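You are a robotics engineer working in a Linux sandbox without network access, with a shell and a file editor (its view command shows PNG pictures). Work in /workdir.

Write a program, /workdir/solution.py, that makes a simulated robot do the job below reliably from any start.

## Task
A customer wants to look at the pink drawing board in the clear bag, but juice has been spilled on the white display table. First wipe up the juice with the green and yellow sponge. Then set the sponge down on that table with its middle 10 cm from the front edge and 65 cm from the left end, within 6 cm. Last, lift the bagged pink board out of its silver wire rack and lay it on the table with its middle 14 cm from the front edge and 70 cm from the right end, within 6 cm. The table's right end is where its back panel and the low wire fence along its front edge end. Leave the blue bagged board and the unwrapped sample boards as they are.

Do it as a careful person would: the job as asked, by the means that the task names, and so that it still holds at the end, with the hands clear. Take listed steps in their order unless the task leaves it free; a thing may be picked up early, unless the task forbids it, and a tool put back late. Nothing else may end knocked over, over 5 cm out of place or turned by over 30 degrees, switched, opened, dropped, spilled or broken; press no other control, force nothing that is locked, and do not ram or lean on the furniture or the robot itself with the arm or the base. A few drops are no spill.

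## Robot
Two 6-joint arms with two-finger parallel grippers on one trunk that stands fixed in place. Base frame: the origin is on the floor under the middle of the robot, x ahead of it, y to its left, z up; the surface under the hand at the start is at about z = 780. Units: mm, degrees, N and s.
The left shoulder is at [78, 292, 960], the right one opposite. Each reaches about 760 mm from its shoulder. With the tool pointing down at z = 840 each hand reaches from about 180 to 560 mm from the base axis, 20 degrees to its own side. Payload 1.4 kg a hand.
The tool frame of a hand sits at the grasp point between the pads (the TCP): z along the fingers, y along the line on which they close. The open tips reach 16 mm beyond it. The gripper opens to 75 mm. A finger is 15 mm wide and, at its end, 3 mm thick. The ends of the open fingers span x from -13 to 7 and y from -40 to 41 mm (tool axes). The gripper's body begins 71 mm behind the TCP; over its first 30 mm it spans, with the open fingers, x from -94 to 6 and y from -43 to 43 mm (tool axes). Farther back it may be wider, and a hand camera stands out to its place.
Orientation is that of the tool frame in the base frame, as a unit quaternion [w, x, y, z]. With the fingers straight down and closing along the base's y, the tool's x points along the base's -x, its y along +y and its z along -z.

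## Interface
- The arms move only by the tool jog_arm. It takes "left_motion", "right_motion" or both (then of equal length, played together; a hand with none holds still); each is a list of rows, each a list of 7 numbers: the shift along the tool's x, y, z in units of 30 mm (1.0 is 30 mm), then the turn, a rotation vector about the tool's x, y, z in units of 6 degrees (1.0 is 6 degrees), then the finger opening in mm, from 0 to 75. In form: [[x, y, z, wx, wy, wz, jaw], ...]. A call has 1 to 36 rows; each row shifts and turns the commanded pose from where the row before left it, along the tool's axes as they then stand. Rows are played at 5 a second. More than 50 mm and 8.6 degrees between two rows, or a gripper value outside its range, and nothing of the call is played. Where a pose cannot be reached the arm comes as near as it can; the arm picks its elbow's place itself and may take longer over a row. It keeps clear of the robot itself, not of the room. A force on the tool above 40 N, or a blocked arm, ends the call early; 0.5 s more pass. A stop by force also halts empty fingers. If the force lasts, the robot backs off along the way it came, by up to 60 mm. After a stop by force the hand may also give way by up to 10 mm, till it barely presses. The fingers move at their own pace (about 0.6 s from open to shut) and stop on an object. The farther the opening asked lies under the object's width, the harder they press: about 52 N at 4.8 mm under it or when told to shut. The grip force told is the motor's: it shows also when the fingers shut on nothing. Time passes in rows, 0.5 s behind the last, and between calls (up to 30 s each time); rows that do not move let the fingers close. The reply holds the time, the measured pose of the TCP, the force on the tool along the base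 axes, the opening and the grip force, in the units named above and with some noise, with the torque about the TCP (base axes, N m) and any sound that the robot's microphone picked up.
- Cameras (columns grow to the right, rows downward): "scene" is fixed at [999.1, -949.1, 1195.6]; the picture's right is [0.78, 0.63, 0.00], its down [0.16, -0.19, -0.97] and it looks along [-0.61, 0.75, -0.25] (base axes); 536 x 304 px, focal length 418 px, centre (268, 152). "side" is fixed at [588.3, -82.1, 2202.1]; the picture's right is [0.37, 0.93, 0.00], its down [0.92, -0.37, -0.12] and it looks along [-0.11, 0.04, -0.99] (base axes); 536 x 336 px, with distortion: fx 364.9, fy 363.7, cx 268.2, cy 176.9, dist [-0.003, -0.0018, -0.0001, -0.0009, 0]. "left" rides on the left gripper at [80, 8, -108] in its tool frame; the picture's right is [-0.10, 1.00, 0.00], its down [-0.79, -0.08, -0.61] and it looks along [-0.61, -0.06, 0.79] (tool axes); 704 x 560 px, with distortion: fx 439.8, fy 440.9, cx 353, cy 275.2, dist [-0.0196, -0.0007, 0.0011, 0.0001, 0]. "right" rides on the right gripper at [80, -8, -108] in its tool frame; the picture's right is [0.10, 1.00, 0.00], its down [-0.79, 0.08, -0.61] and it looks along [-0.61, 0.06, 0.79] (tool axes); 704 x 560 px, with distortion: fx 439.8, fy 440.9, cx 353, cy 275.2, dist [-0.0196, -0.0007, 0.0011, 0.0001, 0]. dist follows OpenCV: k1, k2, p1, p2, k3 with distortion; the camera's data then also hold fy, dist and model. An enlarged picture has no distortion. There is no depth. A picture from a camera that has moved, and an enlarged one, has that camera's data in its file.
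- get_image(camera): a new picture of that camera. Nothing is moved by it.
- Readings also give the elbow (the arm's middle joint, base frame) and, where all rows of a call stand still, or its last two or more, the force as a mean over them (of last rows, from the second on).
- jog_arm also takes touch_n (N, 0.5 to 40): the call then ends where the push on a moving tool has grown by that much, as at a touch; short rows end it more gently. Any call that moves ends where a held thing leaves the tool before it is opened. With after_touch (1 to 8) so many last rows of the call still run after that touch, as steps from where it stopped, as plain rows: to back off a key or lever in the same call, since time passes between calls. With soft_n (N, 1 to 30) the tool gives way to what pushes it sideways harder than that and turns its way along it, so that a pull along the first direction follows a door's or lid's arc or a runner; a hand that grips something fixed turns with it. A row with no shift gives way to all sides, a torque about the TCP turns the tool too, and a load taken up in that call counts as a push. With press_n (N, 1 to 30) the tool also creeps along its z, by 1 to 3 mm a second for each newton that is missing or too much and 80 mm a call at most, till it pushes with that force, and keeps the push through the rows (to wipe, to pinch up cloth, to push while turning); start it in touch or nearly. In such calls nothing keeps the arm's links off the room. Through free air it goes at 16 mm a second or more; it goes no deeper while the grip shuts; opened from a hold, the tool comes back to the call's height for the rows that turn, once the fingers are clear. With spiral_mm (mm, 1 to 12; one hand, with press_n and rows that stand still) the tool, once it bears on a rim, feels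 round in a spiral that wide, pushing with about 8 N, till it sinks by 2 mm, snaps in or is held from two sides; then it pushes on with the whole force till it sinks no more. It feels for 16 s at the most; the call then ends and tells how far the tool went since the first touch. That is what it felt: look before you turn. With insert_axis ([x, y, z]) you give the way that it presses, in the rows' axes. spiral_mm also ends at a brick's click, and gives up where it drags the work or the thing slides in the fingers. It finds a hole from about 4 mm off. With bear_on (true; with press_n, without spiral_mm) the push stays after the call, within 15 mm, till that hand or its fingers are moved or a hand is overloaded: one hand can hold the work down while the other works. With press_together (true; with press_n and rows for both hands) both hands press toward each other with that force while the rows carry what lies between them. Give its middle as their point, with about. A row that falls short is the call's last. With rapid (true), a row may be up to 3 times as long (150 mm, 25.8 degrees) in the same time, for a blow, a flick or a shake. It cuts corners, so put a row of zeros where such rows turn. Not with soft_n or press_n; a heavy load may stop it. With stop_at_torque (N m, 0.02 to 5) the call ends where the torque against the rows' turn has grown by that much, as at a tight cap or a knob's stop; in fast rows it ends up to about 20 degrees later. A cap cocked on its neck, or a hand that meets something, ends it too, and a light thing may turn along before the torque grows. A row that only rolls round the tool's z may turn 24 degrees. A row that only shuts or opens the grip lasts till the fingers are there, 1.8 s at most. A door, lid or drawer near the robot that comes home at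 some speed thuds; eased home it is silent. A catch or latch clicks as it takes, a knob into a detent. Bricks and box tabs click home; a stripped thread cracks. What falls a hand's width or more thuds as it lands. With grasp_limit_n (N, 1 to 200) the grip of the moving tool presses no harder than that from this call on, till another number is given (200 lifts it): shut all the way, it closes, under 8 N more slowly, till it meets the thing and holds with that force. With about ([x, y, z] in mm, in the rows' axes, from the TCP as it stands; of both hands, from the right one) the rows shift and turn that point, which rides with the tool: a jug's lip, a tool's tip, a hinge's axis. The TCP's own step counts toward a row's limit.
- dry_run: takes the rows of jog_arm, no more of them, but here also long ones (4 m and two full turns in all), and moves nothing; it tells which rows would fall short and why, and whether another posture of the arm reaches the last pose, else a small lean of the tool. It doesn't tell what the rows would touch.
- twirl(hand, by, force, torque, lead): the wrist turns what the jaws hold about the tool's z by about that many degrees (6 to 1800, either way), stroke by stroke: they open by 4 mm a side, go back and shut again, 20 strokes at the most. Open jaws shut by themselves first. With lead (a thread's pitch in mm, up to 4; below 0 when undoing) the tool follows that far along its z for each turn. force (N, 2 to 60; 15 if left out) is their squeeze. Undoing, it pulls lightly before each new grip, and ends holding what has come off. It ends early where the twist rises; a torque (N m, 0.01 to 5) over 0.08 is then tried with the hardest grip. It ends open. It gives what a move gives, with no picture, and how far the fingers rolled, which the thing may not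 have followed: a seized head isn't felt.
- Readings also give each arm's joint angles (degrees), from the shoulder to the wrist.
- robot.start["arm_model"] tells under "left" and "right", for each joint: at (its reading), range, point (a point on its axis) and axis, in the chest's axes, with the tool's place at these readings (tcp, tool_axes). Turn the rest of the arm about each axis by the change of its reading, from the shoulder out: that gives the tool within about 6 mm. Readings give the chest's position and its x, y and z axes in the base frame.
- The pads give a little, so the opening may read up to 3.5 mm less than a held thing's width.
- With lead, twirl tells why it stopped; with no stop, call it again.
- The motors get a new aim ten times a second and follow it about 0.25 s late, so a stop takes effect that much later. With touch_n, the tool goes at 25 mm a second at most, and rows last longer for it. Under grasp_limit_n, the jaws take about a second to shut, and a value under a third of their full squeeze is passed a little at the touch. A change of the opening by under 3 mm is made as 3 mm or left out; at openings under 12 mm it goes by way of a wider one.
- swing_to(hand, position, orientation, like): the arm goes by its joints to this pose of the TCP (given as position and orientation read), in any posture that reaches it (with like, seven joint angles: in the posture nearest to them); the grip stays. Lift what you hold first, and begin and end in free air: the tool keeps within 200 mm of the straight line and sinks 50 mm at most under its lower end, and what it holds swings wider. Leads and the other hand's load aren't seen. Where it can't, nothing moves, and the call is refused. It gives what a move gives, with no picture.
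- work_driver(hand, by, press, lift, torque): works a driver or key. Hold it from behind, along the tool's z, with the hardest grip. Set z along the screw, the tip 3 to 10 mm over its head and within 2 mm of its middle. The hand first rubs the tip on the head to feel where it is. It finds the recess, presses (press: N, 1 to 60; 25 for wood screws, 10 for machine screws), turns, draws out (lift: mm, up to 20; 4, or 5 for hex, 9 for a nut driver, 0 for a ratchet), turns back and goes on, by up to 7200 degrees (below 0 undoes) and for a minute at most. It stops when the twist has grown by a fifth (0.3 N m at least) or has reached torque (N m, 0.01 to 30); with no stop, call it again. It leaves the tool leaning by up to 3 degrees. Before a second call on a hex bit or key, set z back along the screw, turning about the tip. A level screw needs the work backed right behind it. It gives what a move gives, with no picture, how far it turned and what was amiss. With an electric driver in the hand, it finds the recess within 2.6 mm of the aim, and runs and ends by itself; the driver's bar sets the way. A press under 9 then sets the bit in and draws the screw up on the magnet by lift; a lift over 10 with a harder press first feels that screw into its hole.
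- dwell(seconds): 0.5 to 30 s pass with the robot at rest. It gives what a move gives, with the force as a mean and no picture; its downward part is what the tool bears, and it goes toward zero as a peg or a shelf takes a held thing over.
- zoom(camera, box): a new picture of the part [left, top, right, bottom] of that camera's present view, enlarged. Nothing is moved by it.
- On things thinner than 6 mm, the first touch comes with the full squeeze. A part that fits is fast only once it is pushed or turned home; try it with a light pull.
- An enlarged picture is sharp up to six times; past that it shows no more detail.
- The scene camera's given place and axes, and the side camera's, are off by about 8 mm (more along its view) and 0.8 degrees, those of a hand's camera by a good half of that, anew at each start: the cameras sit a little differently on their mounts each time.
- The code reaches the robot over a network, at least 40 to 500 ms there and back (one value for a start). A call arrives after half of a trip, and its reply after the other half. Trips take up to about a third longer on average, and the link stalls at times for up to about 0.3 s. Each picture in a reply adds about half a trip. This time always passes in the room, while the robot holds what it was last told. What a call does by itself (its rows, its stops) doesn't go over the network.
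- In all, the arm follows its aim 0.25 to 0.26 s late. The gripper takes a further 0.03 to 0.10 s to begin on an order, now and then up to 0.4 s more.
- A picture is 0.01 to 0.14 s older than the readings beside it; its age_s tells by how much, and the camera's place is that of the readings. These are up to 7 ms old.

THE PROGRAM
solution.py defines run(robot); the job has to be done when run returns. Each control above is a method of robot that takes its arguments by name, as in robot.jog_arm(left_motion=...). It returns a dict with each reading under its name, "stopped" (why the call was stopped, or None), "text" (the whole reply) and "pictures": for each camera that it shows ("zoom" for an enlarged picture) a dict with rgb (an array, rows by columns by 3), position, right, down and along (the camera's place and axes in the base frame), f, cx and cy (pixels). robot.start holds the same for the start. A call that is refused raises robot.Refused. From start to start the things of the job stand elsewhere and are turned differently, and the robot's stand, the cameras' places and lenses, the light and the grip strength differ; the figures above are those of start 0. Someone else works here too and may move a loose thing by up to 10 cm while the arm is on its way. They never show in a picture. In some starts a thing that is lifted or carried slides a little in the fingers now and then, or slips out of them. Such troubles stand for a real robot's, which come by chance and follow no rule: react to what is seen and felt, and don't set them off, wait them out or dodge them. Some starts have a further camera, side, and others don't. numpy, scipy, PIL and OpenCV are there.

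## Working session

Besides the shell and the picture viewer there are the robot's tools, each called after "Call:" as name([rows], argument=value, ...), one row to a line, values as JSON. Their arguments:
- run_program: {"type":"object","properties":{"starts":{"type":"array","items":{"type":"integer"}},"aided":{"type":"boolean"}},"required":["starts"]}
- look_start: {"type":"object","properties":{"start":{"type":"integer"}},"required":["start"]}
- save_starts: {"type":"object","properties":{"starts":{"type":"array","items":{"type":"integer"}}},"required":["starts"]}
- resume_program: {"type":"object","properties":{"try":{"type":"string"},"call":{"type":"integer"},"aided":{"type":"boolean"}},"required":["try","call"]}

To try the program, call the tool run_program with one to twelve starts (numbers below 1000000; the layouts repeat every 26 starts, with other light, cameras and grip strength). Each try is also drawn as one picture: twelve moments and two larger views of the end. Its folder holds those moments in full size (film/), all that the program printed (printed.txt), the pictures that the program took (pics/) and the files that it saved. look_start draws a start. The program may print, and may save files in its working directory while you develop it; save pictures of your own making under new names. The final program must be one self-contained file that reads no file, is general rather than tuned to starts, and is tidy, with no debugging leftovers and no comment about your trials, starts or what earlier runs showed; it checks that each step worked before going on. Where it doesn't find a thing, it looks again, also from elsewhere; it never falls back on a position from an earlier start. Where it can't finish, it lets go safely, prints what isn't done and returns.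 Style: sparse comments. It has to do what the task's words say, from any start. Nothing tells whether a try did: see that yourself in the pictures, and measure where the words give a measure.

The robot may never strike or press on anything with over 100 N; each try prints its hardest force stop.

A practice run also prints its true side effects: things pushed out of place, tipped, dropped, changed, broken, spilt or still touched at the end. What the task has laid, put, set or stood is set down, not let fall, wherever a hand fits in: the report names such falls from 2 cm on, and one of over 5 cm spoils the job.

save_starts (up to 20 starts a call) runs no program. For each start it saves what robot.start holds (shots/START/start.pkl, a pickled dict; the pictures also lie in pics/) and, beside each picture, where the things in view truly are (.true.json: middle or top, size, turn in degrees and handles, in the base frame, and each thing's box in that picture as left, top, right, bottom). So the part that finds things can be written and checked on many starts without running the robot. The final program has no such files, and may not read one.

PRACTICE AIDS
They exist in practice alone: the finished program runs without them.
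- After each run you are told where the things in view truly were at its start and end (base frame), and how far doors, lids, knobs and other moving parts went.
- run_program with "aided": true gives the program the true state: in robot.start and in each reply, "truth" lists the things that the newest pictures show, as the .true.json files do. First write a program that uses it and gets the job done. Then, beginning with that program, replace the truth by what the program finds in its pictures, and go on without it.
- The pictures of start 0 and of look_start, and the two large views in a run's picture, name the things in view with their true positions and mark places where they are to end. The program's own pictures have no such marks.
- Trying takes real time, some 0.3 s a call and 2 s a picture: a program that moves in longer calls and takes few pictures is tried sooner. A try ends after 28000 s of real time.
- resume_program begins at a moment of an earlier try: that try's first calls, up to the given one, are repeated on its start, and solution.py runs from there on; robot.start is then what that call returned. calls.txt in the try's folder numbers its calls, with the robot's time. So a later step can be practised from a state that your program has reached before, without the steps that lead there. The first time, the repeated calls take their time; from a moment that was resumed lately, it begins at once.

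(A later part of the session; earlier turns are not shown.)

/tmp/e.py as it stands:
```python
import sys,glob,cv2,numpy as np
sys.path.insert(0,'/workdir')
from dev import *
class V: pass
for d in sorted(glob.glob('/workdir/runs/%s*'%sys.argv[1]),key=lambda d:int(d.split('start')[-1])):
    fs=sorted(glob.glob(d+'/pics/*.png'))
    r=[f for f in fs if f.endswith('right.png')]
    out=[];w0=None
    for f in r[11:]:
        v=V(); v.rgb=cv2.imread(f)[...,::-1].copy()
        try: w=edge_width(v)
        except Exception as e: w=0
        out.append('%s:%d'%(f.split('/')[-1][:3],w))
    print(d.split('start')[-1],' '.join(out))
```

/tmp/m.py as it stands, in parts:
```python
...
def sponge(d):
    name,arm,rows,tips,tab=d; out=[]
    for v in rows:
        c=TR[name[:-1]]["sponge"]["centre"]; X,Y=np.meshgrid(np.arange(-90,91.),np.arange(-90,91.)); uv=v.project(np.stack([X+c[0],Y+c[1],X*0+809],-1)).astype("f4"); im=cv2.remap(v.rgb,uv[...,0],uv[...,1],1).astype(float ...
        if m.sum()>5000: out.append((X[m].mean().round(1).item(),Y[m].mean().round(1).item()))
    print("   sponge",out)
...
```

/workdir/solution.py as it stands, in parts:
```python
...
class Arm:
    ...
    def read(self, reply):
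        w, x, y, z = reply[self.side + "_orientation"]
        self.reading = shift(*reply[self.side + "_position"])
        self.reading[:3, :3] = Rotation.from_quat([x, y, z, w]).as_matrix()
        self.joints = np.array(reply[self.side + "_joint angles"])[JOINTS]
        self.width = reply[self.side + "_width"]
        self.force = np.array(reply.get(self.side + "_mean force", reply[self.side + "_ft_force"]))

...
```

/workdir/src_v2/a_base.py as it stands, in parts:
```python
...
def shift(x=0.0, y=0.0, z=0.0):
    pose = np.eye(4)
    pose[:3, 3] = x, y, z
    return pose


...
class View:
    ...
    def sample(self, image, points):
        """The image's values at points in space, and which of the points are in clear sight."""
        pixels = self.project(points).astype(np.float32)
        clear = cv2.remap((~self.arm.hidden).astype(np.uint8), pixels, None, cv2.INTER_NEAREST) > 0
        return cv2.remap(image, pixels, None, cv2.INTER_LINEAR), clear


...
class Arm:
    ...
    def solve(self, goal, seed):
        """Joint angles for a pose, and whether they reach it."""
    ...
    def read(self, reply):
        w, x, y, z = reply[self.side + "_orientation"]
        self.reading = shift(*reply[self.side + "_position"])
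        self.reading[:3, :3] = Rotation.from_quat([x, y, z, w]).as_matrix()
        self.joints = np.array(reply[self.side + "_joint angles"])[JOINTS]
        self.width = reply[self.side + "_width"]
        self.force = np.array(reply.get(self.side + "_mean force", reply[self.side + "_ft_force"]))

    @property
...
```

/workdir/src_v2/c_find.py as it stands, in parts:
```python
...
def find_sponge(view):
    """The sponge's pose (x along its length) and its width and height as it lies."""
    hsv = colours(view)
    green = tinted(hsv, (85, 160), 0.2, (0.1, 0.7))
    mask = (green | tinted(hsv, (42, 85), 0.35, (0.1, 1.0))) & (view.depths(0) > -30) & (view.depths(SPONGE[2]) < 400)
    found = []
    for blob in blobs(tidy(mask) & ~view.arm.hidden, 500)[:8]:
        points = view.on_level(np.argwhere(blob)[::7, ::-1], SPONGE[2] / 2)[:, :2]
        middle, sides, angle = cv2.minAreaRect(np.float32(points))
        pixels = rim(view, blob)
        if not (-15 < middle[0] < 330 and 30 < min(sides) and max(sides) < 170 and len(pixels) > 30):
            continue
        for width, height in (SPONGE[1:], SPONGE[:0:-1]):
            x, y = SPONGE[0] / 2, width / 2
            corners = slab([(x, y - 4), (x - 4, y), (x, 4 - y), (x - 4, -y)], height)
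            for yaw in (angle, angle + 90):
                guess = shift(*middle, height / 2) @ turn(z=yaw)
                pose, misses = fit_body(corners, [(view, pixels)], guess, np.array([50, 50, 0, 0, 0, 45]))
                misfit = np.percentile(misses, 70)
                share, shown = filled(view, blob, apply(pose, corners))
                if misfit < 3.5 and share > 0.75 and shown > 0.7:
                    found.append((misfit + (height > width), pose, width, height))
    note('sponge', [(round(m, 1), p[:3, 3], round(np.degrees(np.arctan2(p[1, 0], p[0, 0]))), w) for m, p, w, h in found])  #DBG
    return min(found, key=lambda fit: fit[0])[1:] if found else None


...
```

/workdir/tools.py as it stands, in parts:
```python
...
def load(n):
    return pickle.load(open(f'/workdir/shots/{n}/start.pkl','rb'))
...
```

```bash
cd /workdir; ls -d runs/061_*; python /tmp/e.py 061 2>&1 | tail -12; for d in runs/060_* runs/061_*; do echo -n "$(basename $d) L$(ls $d/pics/*left.png 2>/dev/null| wc -l) R$(ls $d/pics/*right.png 2>/dev/null| wc -l) [$(cat $d/printed.txt 2>/dev/null)] | "; done; echo
cat > /tmp/wipe.py <<'E'
import sys,glob,cv2,json,numpy as np
rows=[]
for d in sorted(glob.glob('/workdir/runs/%s*'%sys.argv[1]),key=lambda d:int(d.split('start')[-1])):
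    fs=sorted(glob.glob(d+'/pics/*.png'))
    if len(fs)<10: continue
    L=[f for f in fs if f.endswith('left.png')]; R=[f for f in fs if f.endswith('right.png')]
    k=8 if json.load(open(L[8][:-3]+'json'))['position'][1]<450 else 15
    a=[cv2.resize(cv2.imread(i)[:380],(264,142),interpolation=cv2.INTER_AREA) for i in (L[k],R[10])]
    im=np.hstack(a); cv2.putText(im,d.split('start')[-1],(4,16),0,0.55,(0,0,255),2); rows.append(im)
while len(rows)%3: rows.append(np.zeros_like(rows[0]))
cv2.imwrite('/tmp/w.png',np.vstack([np.hstack(rows[i:i+3]) for i in range(0,len(rows),3)]))
E
python /tmp/wipe.py 06[01]
```

```text
runs/061_start300014
runs/061_start300016
runs/061_start300017
runs/061_start300019
runs/061_start300020
runs/061_start300022
runs/061_start300025
runs/061_start300028
runs/061_start300033
runs/061_start300034
300014 095:78 098:50 100:65 102:82 106:162 108:161 110:161 112:151
300016 092:127 095:50 097:68 099:86 103:175 105:175 107:175 109:164
300017 092:204 095:51 097:68 100:84 104:177 106:178 108:177 110:174
300019 108:100 110:52 113:70 115:84 118:179 120:126 125:182 128:128 133:185 136:188 138:172 141:157
300020 108:197 110:53 113:70 115:85 118:172 120:174 123:156 125:155
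300022 108:108 110:50 113:68 116:86 119:174 122:174 124:174 126:171
300025 095:213 098:53 100:70 102:93 106:210 108:209 110:210 112:210
300028 094:84 097:47 099:66 101:83 104:161 107:161 109:161 111:157
300033 107:1 109:49 111:69 113:87 117:177 119:179 121:177 123:169
300034 090:151 093:46 095:68 097:85 100:166 103:167 105:166 107:163
060_start200001 L27 R19 [] | 060_start200004 L27 R21 [] | 060_start200007 L27 R19 [] | 060_start200010 L27 R19 [] | 060_start200013 L21 R19 [] | 060_start200016 L20 R19 [] | 060_start200019 L20 R19 [] | 060_start200022 L20 R19 [] | 060_start200025 L27 R19 [] | 060_start200028 L20 R19 [] | 060_start200031 L20 R19 [] | 060_start200034 L21 R19 [] | 061_start300014 L21 R19 [] | 061_start300016 L21 R19 [] | 061_start300017 L20 R19 [] | 061_start300019 L27 R23 [] | 061_start300020 L27 R19 [] | 061_start300022 L28 R19 [] | 061_start300025 L20 R19 [] | 061_start300028 L21 R19 [] | 061_start300033 L27 R19 [] | 061_start300034 L20 R19 [] | 
```

View /tmp/w.png

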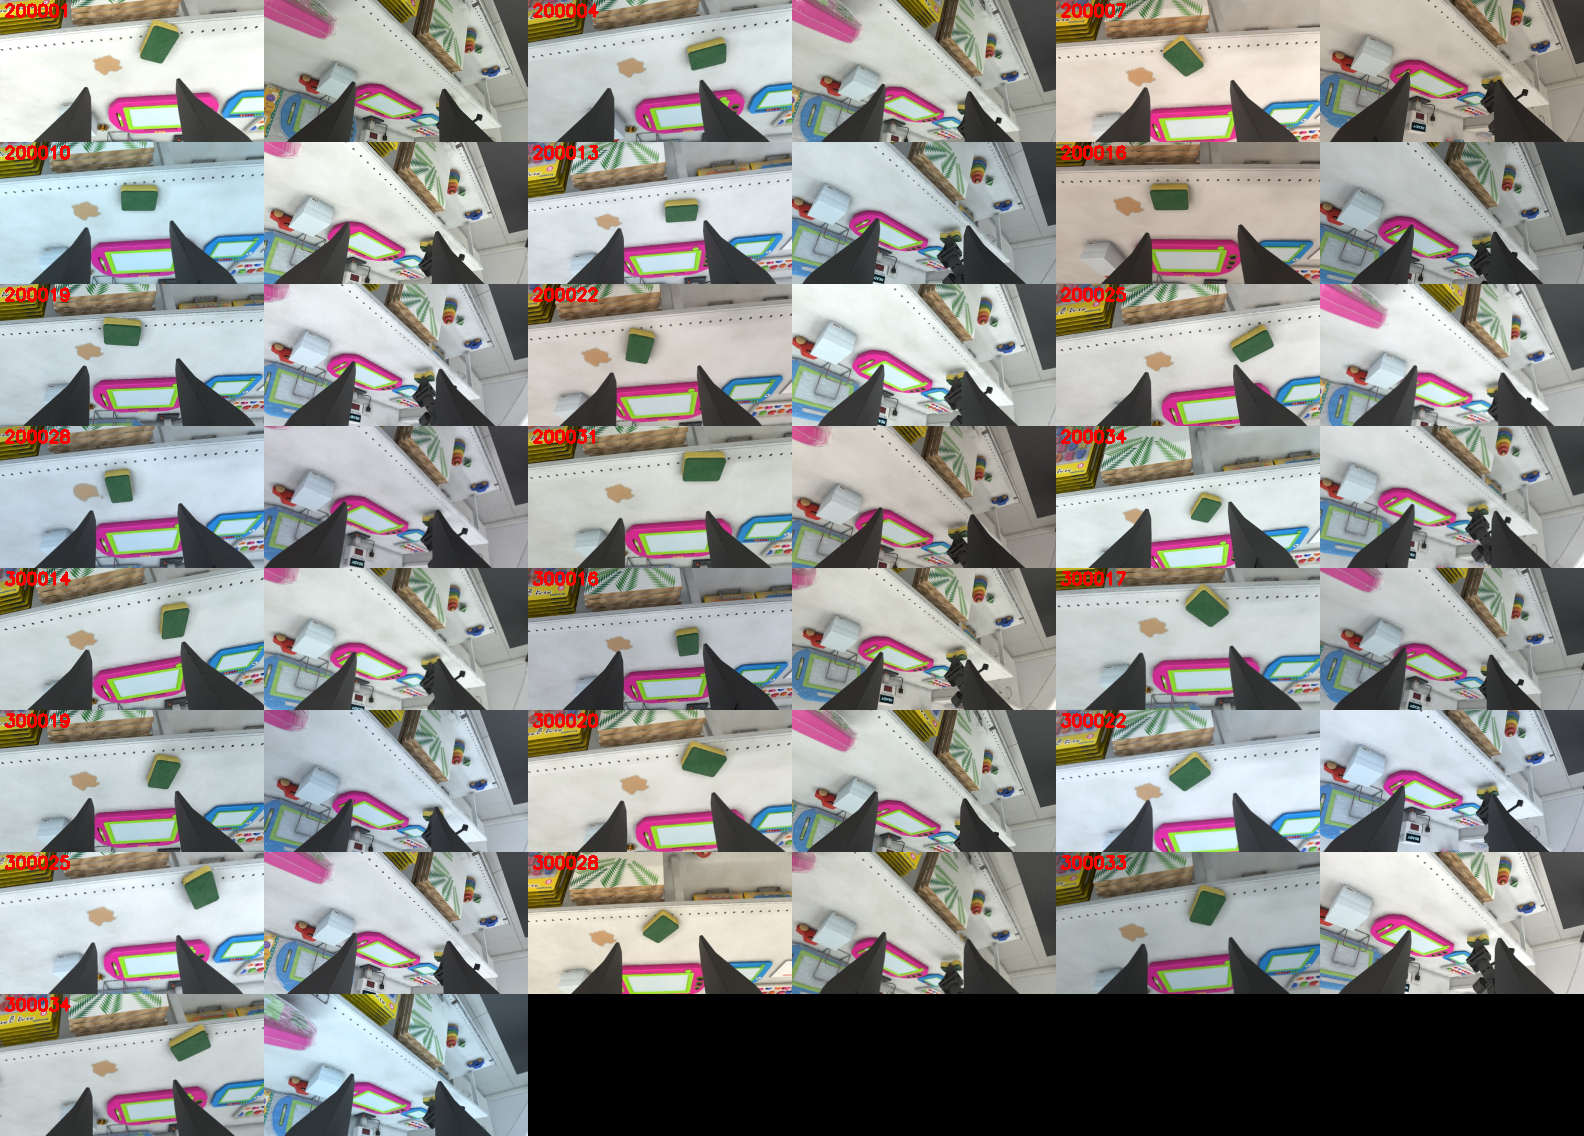

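```bash
cd /workdir; cmp solution.py final_v2.py && echo same; grep -nE '(^|\s)# ' solution.py | grep -v -- '-----'; python - <<'E'
import ast,re
s=open('/workdir/solution.py').read(); t=ast.parse(s)
names=[n.name for n in ast.walk(t) if isinstance(n,(ast.FunctionDef,ast.ClassDef))]+[x.id for n in t.body if isinstance(n,ast.Assign) for x in n.targets if isinstance(x,ast.Name)]
print('unused:',[n for n in names if len(re.findall(r'\b%s\b'%n,s))<2])
print('attrs once:',[a for a in set(re.findall(r'self\.(\w+)',s)) if len(re.findall(r'\.%s\b'%a,s))<2])
print('longest line',max(map(len,s.splitlines())),'prints',s.count('print('), 'truth' in s)
print([ (26*15385+k) for k in (17,22,23,25)], 26*15385)
E
```

```text
same
329:    # the shelf below has holes too, nearer to the robot
593:# shift, added lean and share of righting; these aims lead the hand, which sags under the load
874:        # dipping the bag's header card lets it fall back if it has flopped over
882:        # a slack grip lets the board pivot flat between the fingers
unused: ['run']
attrs once: ['pick_up_sponge', 'hold_on_board', 'reach_sponge', 'lift_board', 'lower_board', 'strokes', 'reach_board', 'slide_board_in', 'force', 'look_in_rack', 'juice_left', 'plan']
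longest line 130 prints 2 False
[400027, 400032, 400033, 400035] 400010
```

```bash
cd /workdir; awk 'length>120 {print FILENAME": "FNR": "$0}' solution.py; grep -n "sponge\[::2\]\|find_sponge\|look_for_sponge()" solution.py
```

```text
solution.py: 183:         joints, reached = self.solve(shift(*self.origin) @ goal, (self.aim if seed is None else seed) + self.bias - self.sag)
solution.py: 552:         values, clear = view.sample(mask.astype(np.float32), points @ poses[:, :3, :3].transpose(0, 2, 1) + poses[:, None, :3, 3])
486:def find_sponge(view):
677:        return first(map(find_sponge, self.left.looks(OVER_TABLE)), "the sponge")
695:        grasp, hover = self.sponge_grasp(*sponge[::2])
698:            sponge = find_sponge(arm.look())
701:            seen, grasp = grasp, self.sponge_grasp(*sponge[::2])[0]
717:            if self.reach_sponge(self.look_for_sponge()):
732:            sponge = find_sponge(arm.look())
782:            if self.sponge_depth is None and np.linalg.norm(self.look_for_sponge()[0][:2, 3] - self.sponge_goal) < 30:
```

```bash
cd /workdir; python - <<'E'
def sub(f,a,b,n=1):
    s=open(f).read(); assert s.count(a)==n,(f,a,s.count(a)); open(f,'w').write(s.replace(a,b))
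sub('src/a_base.py','''reply[self.side + "_ft_force"]))\n''','''reply[self.side + "_ft_force"]))  #DBG\n''')
sub('src/a_base.py','''        joints, reached = self.solve(shift(*self.origin) @ goal, (self.aim if seed is None else seed) + self.bias - self.sag)\n''',
'''        seed = self.aim if seed is None else seed
        joints, reached = self.solve(shift(*self.origin) @ goal, seed + self.bias - self.sag)\n''')
sub('src/c_find.py','''        values, clear = view.sample(mask.astype(np.float32), points @ poses[:, :3, :3].transpose(0, 2, 1) + poses[:, None, :3, 3])\n''',
'''        placed = points @ poses[:, :3, :3].transpose(0, 2, 1) + poses[:, None, :3, 3]
        values, clear = view.sample(mask.astype(np.float32), placed)\n''')
sub('src/c_find.py','and its width and height as it lies','and its height as it lies')
sub('src/c_find.py','(height > width), pose, width, height))','(height > width), pose, height))')
sub('src/c_find.py','w) for m, p, w, h in found','h) for m, p, h in found')
sub('src/d_job.py','*sponge[::2]','*sponge',2)
E
python build.py final; diff final_v2.py solution.py; cp solution.py final_v3.py
```

```text
973 lines
183c183,184
<         joints, reached = self.solve(shift(*self.origin) @ goal, (self.aim if seed is None else seed) + self.bias - self.sag)
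---
>         seed = self.aim if seed is None else seed
>         joints, reached = self.solve(shift(*self.origin) @ goal, seed + self.bias - self.sag)
193d193
<         self.force = np.array(reply.get(self.side + "_mean force", reply[self.side + "_ft_force"]))
487c487
<     """The sponge's pose (x along its length) and its width and height as it lies."""
---
>     """The sponge's pose (x along its length) and its height as it lies."""
507c507
<                     found.append((misfit + (height > width), pose, width, height))
---
>                     found.append((misfit + (height > width), pose, height))
552c552,553
<         values, clear = view.sample(mask.astype(np.float32), points @ poses[:, :3, :3].transpose(0, 2, 1) + poses[:, None, :3, 3])
---
>         placed = points @ poses[:, :3, :3].transpose(0, 2, 1) + poses[:, None, :3, 3]
>         values, clear = view.sample(mask.astype(np.float32), placed)
695c696
<         grasp, hover = self.sponge_grasp(*sponge[::2])
---
>         grasp, hover = self.sponge_grasp(*sponge)
701c702
<             seen, grasp = grasp, self.sponge_grasp(*sponge[::2])[0]
---
>             seen, grasp = grasp, self.sponge_grasp(*sponge)[0]
```

Call:
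run_program(starts=[400027,400032,400033,400035,512345,534567,601234,678901,723456,811113,876543,954321])

```text
start 400027: the program ran to its end; ended at 202 s after 118 calls; force stops 0; side effects: none; picture: runs/062_start400027/film.png
truly, at the start (base frame, mm): sponge middle [495.0, 359.0, 796.0]; display table front top [535.0, 400.0, 780.0], turned -90.0 degrees; bagged drawing board middle [418.0, -422.0, 908.0], turned -90.0 degrees
truly, at the end (base frame, mm): sponge middle [504.0, 448.0, 796.0]; display table front top [535.0, 400.0, 780.0], turned -90.0 degrees; bagged drawing board middle [529.0, 19.0, 798.0], turned 90.0 degrees; header card middle [520.0, 272.0, 794.0], turned to 0.8 degrees (shut 0.0, open 90.0)
truly, parts that move: header card turns from 0 (shut) to 90 (open) degrees: 14.2 at the start, -57.8 to 38.5 on the way, 0.8 at the end; eraser slider slides from 0 (shut) to 250 (open) mm: 0 at the start, 0 to 0 on the way, 0 at the end; doodle pad slider slides from 0 (shut) to 126 (open) mm: 0 at the start, 0 to 0 on the way, 0 at the end

start 400032: the simulator could not run this start; take another

start 400033: the program ran to its end; ended at 217 s after 134 calls; force stops 0; side effects: none; picture: runs/062_start400033/film.png
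truly, at the start (base frame, mm): sponge middle [464.0, 349.0, 796.0]; display table front top [535.0, 450.0, 780.0], turned -90.0 degrees; bagged drawing board middle [418.0, -372.0, 908.0], turned -90.0 degrees; three-hoop board rack middle [583.0, -416.0, 864.0], turned -90.0 degrees; small gift box lid middle [770.0, 25.0, 848.0], turned -86.0 degrees; small gift box middle [770.0, 25.0, 819.0], turned -86.0 degrees; carded letter set middle [406.0, -58.0, 524.0], turned -90.0 degrees; carded letter set middle [393.0, -54.0, 524.0], turned -90.0 degrees; carded letter set middle [381.0, -50.0, 524.0], turned -90.0 degrees; carded letter set middle [368.0, -58.0, 524.0], turned -90.0 degrees; carded letter set middle [356.0, -54.0, 524.0], turned -90.0 degrees; header card middle [421.0, -624.0, 922.0], turned to 14.2 degrees (shut 0.0, open 90.0); carded letter set middle [343.0, -50.0, 524.0], turned -90.0 degrees
truly, at the end (base frame, mm): sponge middle [498.0, 503.0, 796.0]; display table front top [535.0, 450.0, 780.0], turned -90.0 degrees; bagged drawing board middle [527.0, 72.0, 798.0], turned 90.0 degrees; header card middle [516.0, 325.0, 794.0], turned to 0.8 degrees (shut 0.0, open 90.0)
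truly, parts that move: header card turns from 0 (shut) to 90 (open) degrees: 14.2 at the start, -57.5 to 38.1 on the way, 0.8 at the end; eraser slider slides from 0 (shut) to 250 (open) mm: 0 at the start, 0 to 0 on the way, 0 at the end; doodle pad slider slides from 0 (shut) to 126 (open) mm: 0 at the start, 0 to 0 on the way, 0 at the end; eighth counting bead slides from 0 (shut) to 49 (open) mm: 0 at the start, 0 to 0 on the way, 0 at the end

start 400035: the program ran to its end; ended at 217 s after 119 calls; force stops 0; side effects: none; picture: runs/062_start400035/film.png
truly, at the start (base frame, mm): sponge middle [480.0, 266.0, 796.0]; display table front top [535.0, 400.0, 780.0], turned -90.0 degrees; bagged drawing board middle [418.0, -422.0, 908.0], turned -90.0 degrees
truly, at the end (base frame, mm): sponge middle [503.0, 452.0, 796.0]; display table front top [535.0, 400.0, 780.0], turned -90.0 degrees; bagged drawing board middle [528.0, 29.0, 798.0], turned 93.0 degrees; header card middle [507.0, 281.0, 794.0], turned to 0.8 degrees (shut 0.0, open 90.0)
truly, parts that move: header card turns from 0 (shut) to 90 (open) degrees: 14.2 at the start, -68 to 39.4 on the way, 0.8 at the end; eraser slider slides from 0 (shut) to 250 (open) mm: 0 at the start, 0 to 0 on the way, 0 at the end; doodle pad slider slides from 0 (shut) to 126 (open) mm: 0 at the start, 0 to 0 on the way, 0 at the end

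start 512345: the program ran to its end; ended at 260 s after 135 calls; force stops 0; side effects: none; picture: runs/062_start512345/film.png
truly, at the start (base frame, mm): sponge middle [437.0, 287.0, 796.0]; display table front top [535.0, 400.0, 780.0], turned -90.0 degrees; bagged drawing board middle [418.0, -422.0, 908.0], turned -90.0 degrees
truly, at the end (base frame, mm): sponge middle [501.0, 452.0, 796.0]; display table front top [535.0, 400.0, 780.0], turned -90.0 degrees; bagged drawing board middle [528.0, 30.0, 798.0], turned 91.0 degrees; header card middle [516.0, 283.0, 794.0], turned to 0.8 degrees (shut 0.0, open 90.0)
truly, parts that move: eraser slider slides from 0 (shut) to 250 (open) mm: 0 at the start, 0 to 0 on the way, 0 at the end; header card turns from 0 (shut) to 90 (open) degrees: 14.2 at the start, -70.8 to 38.7 on the way, 0.8 at the end; doodle pad slider slides from 0 (shut) to 126 (open) mm: 0 at the start, 0 to 0 on the way, 0 at the end; eighth counting bead slides from 0 (shut) to 49 (open) mm: 0 at the start, 0 to 0 on the way, 0 at the end

start 534567: the program ran to its end; ended at 230 s after 134 calls; force stops 0; side effects: none; picture: runs/062_start534567/film.png
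truly, at the start (base frame, mm): sponge middle [476.0, 465.0, 796.0]; display table front top [535.0, 450.0, 780.0], turned -90.0 degrees; bagged drawing board middle [418.0, -372.0, 908.0], turned -89.0 degrees; three-hoop board rack middle [583.0, -416.0, 864.0], turned -90.0 degrees; small gift box lid middle [770.0, 25.0, 848.0], turned -86.0 degrees; small gift box middle [770.0, 25.0, 819.0], turned -86.0 degrees; carded letter set middle [406.0, -58.0, 524.0], turned -90.0 degrees; carded letter set middle [393.0, -54.0, 524.0], turned -90.0 degrees; carded letter set middle [381.0, -50.0, 524.0], turned -90.0 degrees; carded letter set middle [368.0, -58.0, 524.0], turned -90.0 degrees; carded letter set middle [356.0, -54.0, 524.0], turned -90.0 degrees; header card middle [423.0, -624.0, 924.0], turned to 11.4 degrees (shut 0.0, open 90.0); carded letter set middle [343.0, -50.0, 524.0], turned -90.0 degrees
truly, at the end (base frame, mm): sponge middle [499.0, 501.0, 796.0]; display table front top [535.0, 450.0, 780.0], turned -90.0 degrees; bagged drawing board middle [528.0, 69.0, 798.0], turned 92.0 degrees; header card middle [512.0, 322.0, 794.0], turned to 0.8 degrees (shut 0.0, open 90.0)
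truly, parts that move: header card turns from 0 (shut) to 90 (open) degrees: 11.4 at the start, -65.3 to 39.8 on the way, 0.8 at the end; eraser slider slides from 0 (shut) to 250 (open) mm: 0 at the start, 0 to 0 on the way, 0 at the end; doodle pad slider slides from 0 (shut) to 126 (open) mm: 0 at the start, 0 to 0 on the way, 0 at the end; eighth counting bead slides from 0 (shut) to 49 (open) mm: 0 at the start, 0 to 0 on the way, 0 at the end

start 601234: the program ran to its end; ended at 195 s after 119 calls; force stops 0; side effects: none; picture: runs/062_start601234/film.png
truly, at the start (base frame, mm): sponge middle [489.0, 256.0, 796.0]; display table front top [535.0, 400.0, 780.0], turned -90.0 degrees; bagged drawing board middle [418.0, -422.0, 908.0], turned -90.0 degrees
truly, at the end (base frame, mm): sponge middle [504.0, 450.0, 796.0]; display table front top [535.0, 400.0, 780.0], turned -90.0 degrees; bagged drawing board middle [527.0, 29.0, 798.0], turned 91.0 degrees; header card middle [515.0, 282.0, 794.0], turned to 0.8 degrees (shut 0.0, open 90.0)
truly, parts that move: header card turns from 0 (shut) to 90 (open) degrees: 14.2 at the start, -68.8 to 39.4 on the way, 0.8 at the end; eraser slider slides from 0 (shut) to 250 (open) mm: 0 at the start, 0 to 0 on the way, 0 at the end; doodle pad slider slides from 0 (shut) to 126 (open) mm: 0 at the start, 0 to 0 on the way, 0 at the end; eighth counting bead slides from 0 (shut) to 49 (open) mm: 0 at the start, 0 to 0 on the way, 0 at the end

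start 678901: the program ran to its end; ended at 236 s after 134 calls; force stops 0; side effects: none; picture: runs/062_start678901/film.png
truly, at the start (base frame, mm): sponge middle [437.0, 287.0, 796.0]; display table front top [535.0, 400.0, 780.0], turned -90.0 degrees; bagged drawing board middle [418.0, -422.0, 908.0], turned -90.0 degrees
truly, at the end (base frame, mm): sponge middle [502.0, 452.0, 796.0]; display table front top [535.0, 400.0, 780.0], turned -90.0 degrees; bagged drawing board middle [529.0, 31.0, 798.0], turned 90.0 degrees; header card middle [522.0, 285.0, 794.0], turned to 0.8 degrees (shut 0.0, open 90.0)
truly, parts that move: eraser slider slides from 0 (shut) to 250 (open) mm: 0 at the start, 0 to 0 on the way, 0 at the end; header card turns from 0 (shut) to 90 (open) degrees: 14.2 at the start, -73.5 to 38.6 on the way, 0.8 at the end; doodle pad slider slides from 0 (shut) to 126 (open) mm: 0 at the start, 0 to 0 on the way, 0 at the end; eighth counting bead slides from 0 (shut) to 49 (open) mm: 0 at the start, 0 to 0 on the way, 0 at the end

start 723456: the program ran to its end; ended at 225 s after 133 calls; force stops 0; side effects: none; picture: runs/062_start723456/film.png
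truly, at the start (base frame, mm): sponge middle [435.0, 393.0, 796.0]; display table front top [535.0, 450.0, 780.0], turned -90.0 degrees; bagged drawing board middle [418.0, -372.0, 908.0], turned -90.0 degrees
truly, at the end (base frame, mm): sponge middle [499.0, 504.0, 796.0]; display table front top [535.0, 450.0, 780.0], turned -90.0 degrees; bagged drawing board middle [526.0, 75.0, 798.0], turned 90.0 degrees; header card middle [518.0, 329.0, 794.0], turned to 0.8 degrees (shut 0.0, open 90.0)
truly, parts that move: header card turns from 0 (shut) to 90 (open) degrees: 14.2 at the start, -61 to 39 on the way, 0.8 at the end; eraser slider slides from 0 (shut) to 250 (open) mm: 0 at the start, 0 to 0 on the way, 0 at the end; doodle pad slider slides from 0 (shut) to 126 (open) mm: 0 at the start, 0 to 0 on the way, 0 at the end; eighth counting bead slides from 0 (shut) to 49 (open) mm: 0 at the start, 0 to 0 on the way, 0 at the end

start 811113: the program ran to its end; ended at 210 s after 118 calls; force stops 0; side effects: none; picture: runs/062_start811113/film.png
truly, at the start (base frame, mm): sponge middle [495.0, 359.0, 796.0]; display table front top [535.0, 400.0, 780.0], turned -90.0 degrees; bagged drawing board middle [418.0, -422.0, 908.0], turned -90.0 degrees
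truly, at the end (base frame, mm): sponge middle [504.0, 446.0, 796.0]; display table front top [535.0, 400.0, 780.0], turned -90.0 degrees; bagged drawing board middle [527.0, 19.0, 798.0], turned 89.0 degrees; header card middle [521.0, 272.0, 794.0], turned to 0.8 degrees (shut 0.0, open 90.0)
truly, parts that move: header card turns from 0 (shut) to 90 (open) degrees: 14.2 at the start, -57.7 to 37.8 on the way, 0.8 at the end; eraser slider slides from 0 (shut) to 250 (open) mm: 0 at the start, 0 to 0 on the way, 0 at the end; doodle pad slider slides from 0 (shut) to 126 (open) mm: 0 at the start, 0 to 0 on the way, 0 at the end; eighth counting bead slides from 0 (shut) to 49 (open) mm: 0 at the start, 0 to 0 on the way, 0 at the end

start 876543: the program ran to its end; ended at 217 s after 119 calls; force stops 0; side effects: none; picture: runs/062_start876543/film.png
truly, at the start (base frame, mm): sponge middle [484.0, 380.0, 796.0]; display table front top [535.0, 400.0, 780.0], turned -90.0 degrees; bagged drawing board middle [418.0, -422.0, 908.0], turned -90.0 degrees
truly, at the end (base frame, mm): sponge middle [500.0, 449.0, 796.0]; display table front top [535.0, 400.0, 780.0], turned -90.0 degrees; bagged drawing board middle [529.0, 22.0, 798.0], turned 90.0 degrees; header card middle [521.0, 275.0, 794.0], turned to 0.8 degrees (shut 0.0, open 90.0)
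truly, parts that move: header card turns from 0 (shut) to 90 (open) degrees: 14.2 at the start, -61.1 to 39.4 on the way, 0.8 at the end; eraser slider slides from 0 (shut) to 250 (open) mm: 0 at the start, 0 to 0 on the way, 0 at the end; doodle pad slider slides from 0 (shut) to 126 (open) mm: 0 at the start, 0 to 0 on the way, 0 at the end; eighth counting bead slides from 0 (shut) to 49 (open) mm: 0 at the start, 0 to 0 on the way, 0 at the end

start 954321: the program ran to its end; ended at 217 s after 121 calls; force stops 0; side effects: none; picture: runs/062_start954321/film.png
truly, at the start (base frame, mm): sponge middle [495.0, 359.0, 796.0]; display table front top [535.0, 400.0, 780.0], turned -90.0 degrees; bagged drawing board middle [418.0, -422.0, 908.0], turned -90.0 degrees
truly, at the end (base frame, mm): sponge middle [507.0, 448.0, 796.0]; display table front top [535.0, 400.0, 780.0], turned -90.0 degrees; bagged drawing board middle [529.0, 19.0, 798.0], turned 90.0 degrees; header card middle [521.0, 272.0, 794.0], turned to 0.8 degrees (shut 0.0, open 90.0)
truly, parts that move: header card turns from 0 (shut) to 90 (open) degrees: 14.2 at the start, -57.7 to 39.7 on the way, 0.8 at the end; eraser slider slides from 0 (shut) to 250 (open) mm: 0 at the start, 0 to 0 on the way, 0 at the end; doodle pad slider slides from 0 (shut) to 126 (open) mm: 0 at the start, 0 to 0 on the way, 0 at the end
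```

```bash
cd /workdir; python /tmp/e.py 062; for d in runs/062_*; do echo -n "$(basename $d) L$(ls $d/pics/*left.png | wc -l) R$(ls $d/pics/*right.png | wc -l) [$(cat $d/printed.txt)] | "; done; echo; python /tmp/wipe.py 062; cmp solution.py runs/062_start954321/solution.py && echo "solution.py is the tested file"
```

```text
400027 091:128 094:54 096:70 098:85 101:172 104:175 106:173 108:173
400033 108:187 110:51 113:69 115:86 118:175 120:175 123:175 125:167
400035 091:117 094:49 096:65 098:82 102:162 104:162 106:162 108:159
512345 112:137 114:50 116:67 121:87 124:199 126:194 129:194 131:194
534567 108:177 110:52 113:67 116:84 119:170 122:169 124:169 126:165
601234 090:87 093:50 095:67 097:83 100:164 103:165 105:164 107:159
678901 108:145 110:50 113:70 115:88 118:183 120:183 123:183 125:175
723456 107:204 109:54 112:67 114:87 117:183 119:183 122:182 124:174
811113 091:139 094:50 096:66 098:87 101:180 104:181 106:181 108:172
876543 093:106 095:52 097:69 099:85 103:173 105:172 107:169 110:170
954321 093:139 096:54 098:70 100:87 104:182 106:182 108:182 110:173
062_start400027 L20 R19 [] | 062_start400033 L27 R19 [] | 062_start400035 L20 R19 [] | 062_start512345 L27 R19 [] | 062_start534567 L27 R19 [] | 062_start601234 L20 R19 [] | 062_start678901 L28 R19 [] | 062_start723456 L27 R19 [] | 062_start811113 L20 R19 [] | 062_start876543 L20 R19 [] | 062_start954321 L20 R19 [] | 
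solution.py is the tested file
```

View /tmp/w.png

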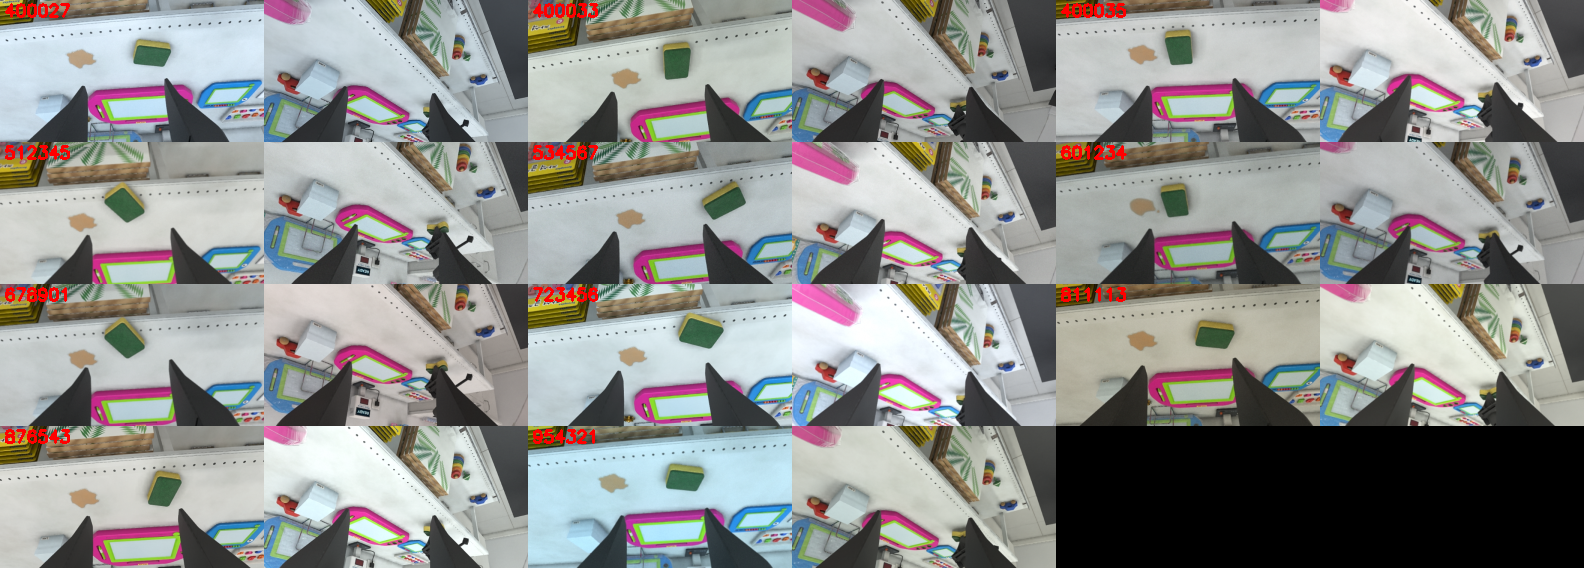

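View /workdir/runs/062_start954321/film.png

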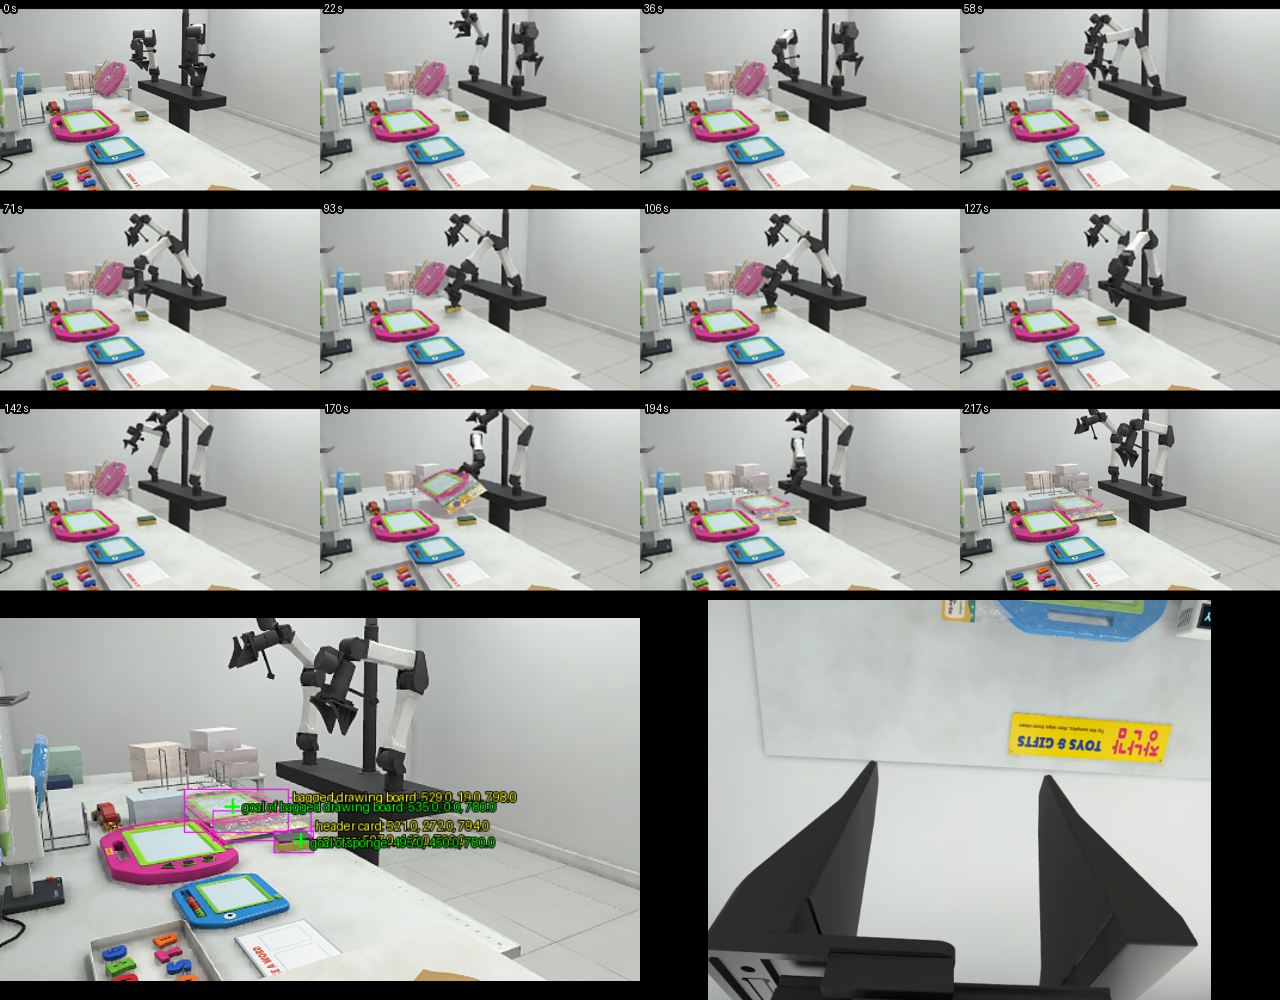

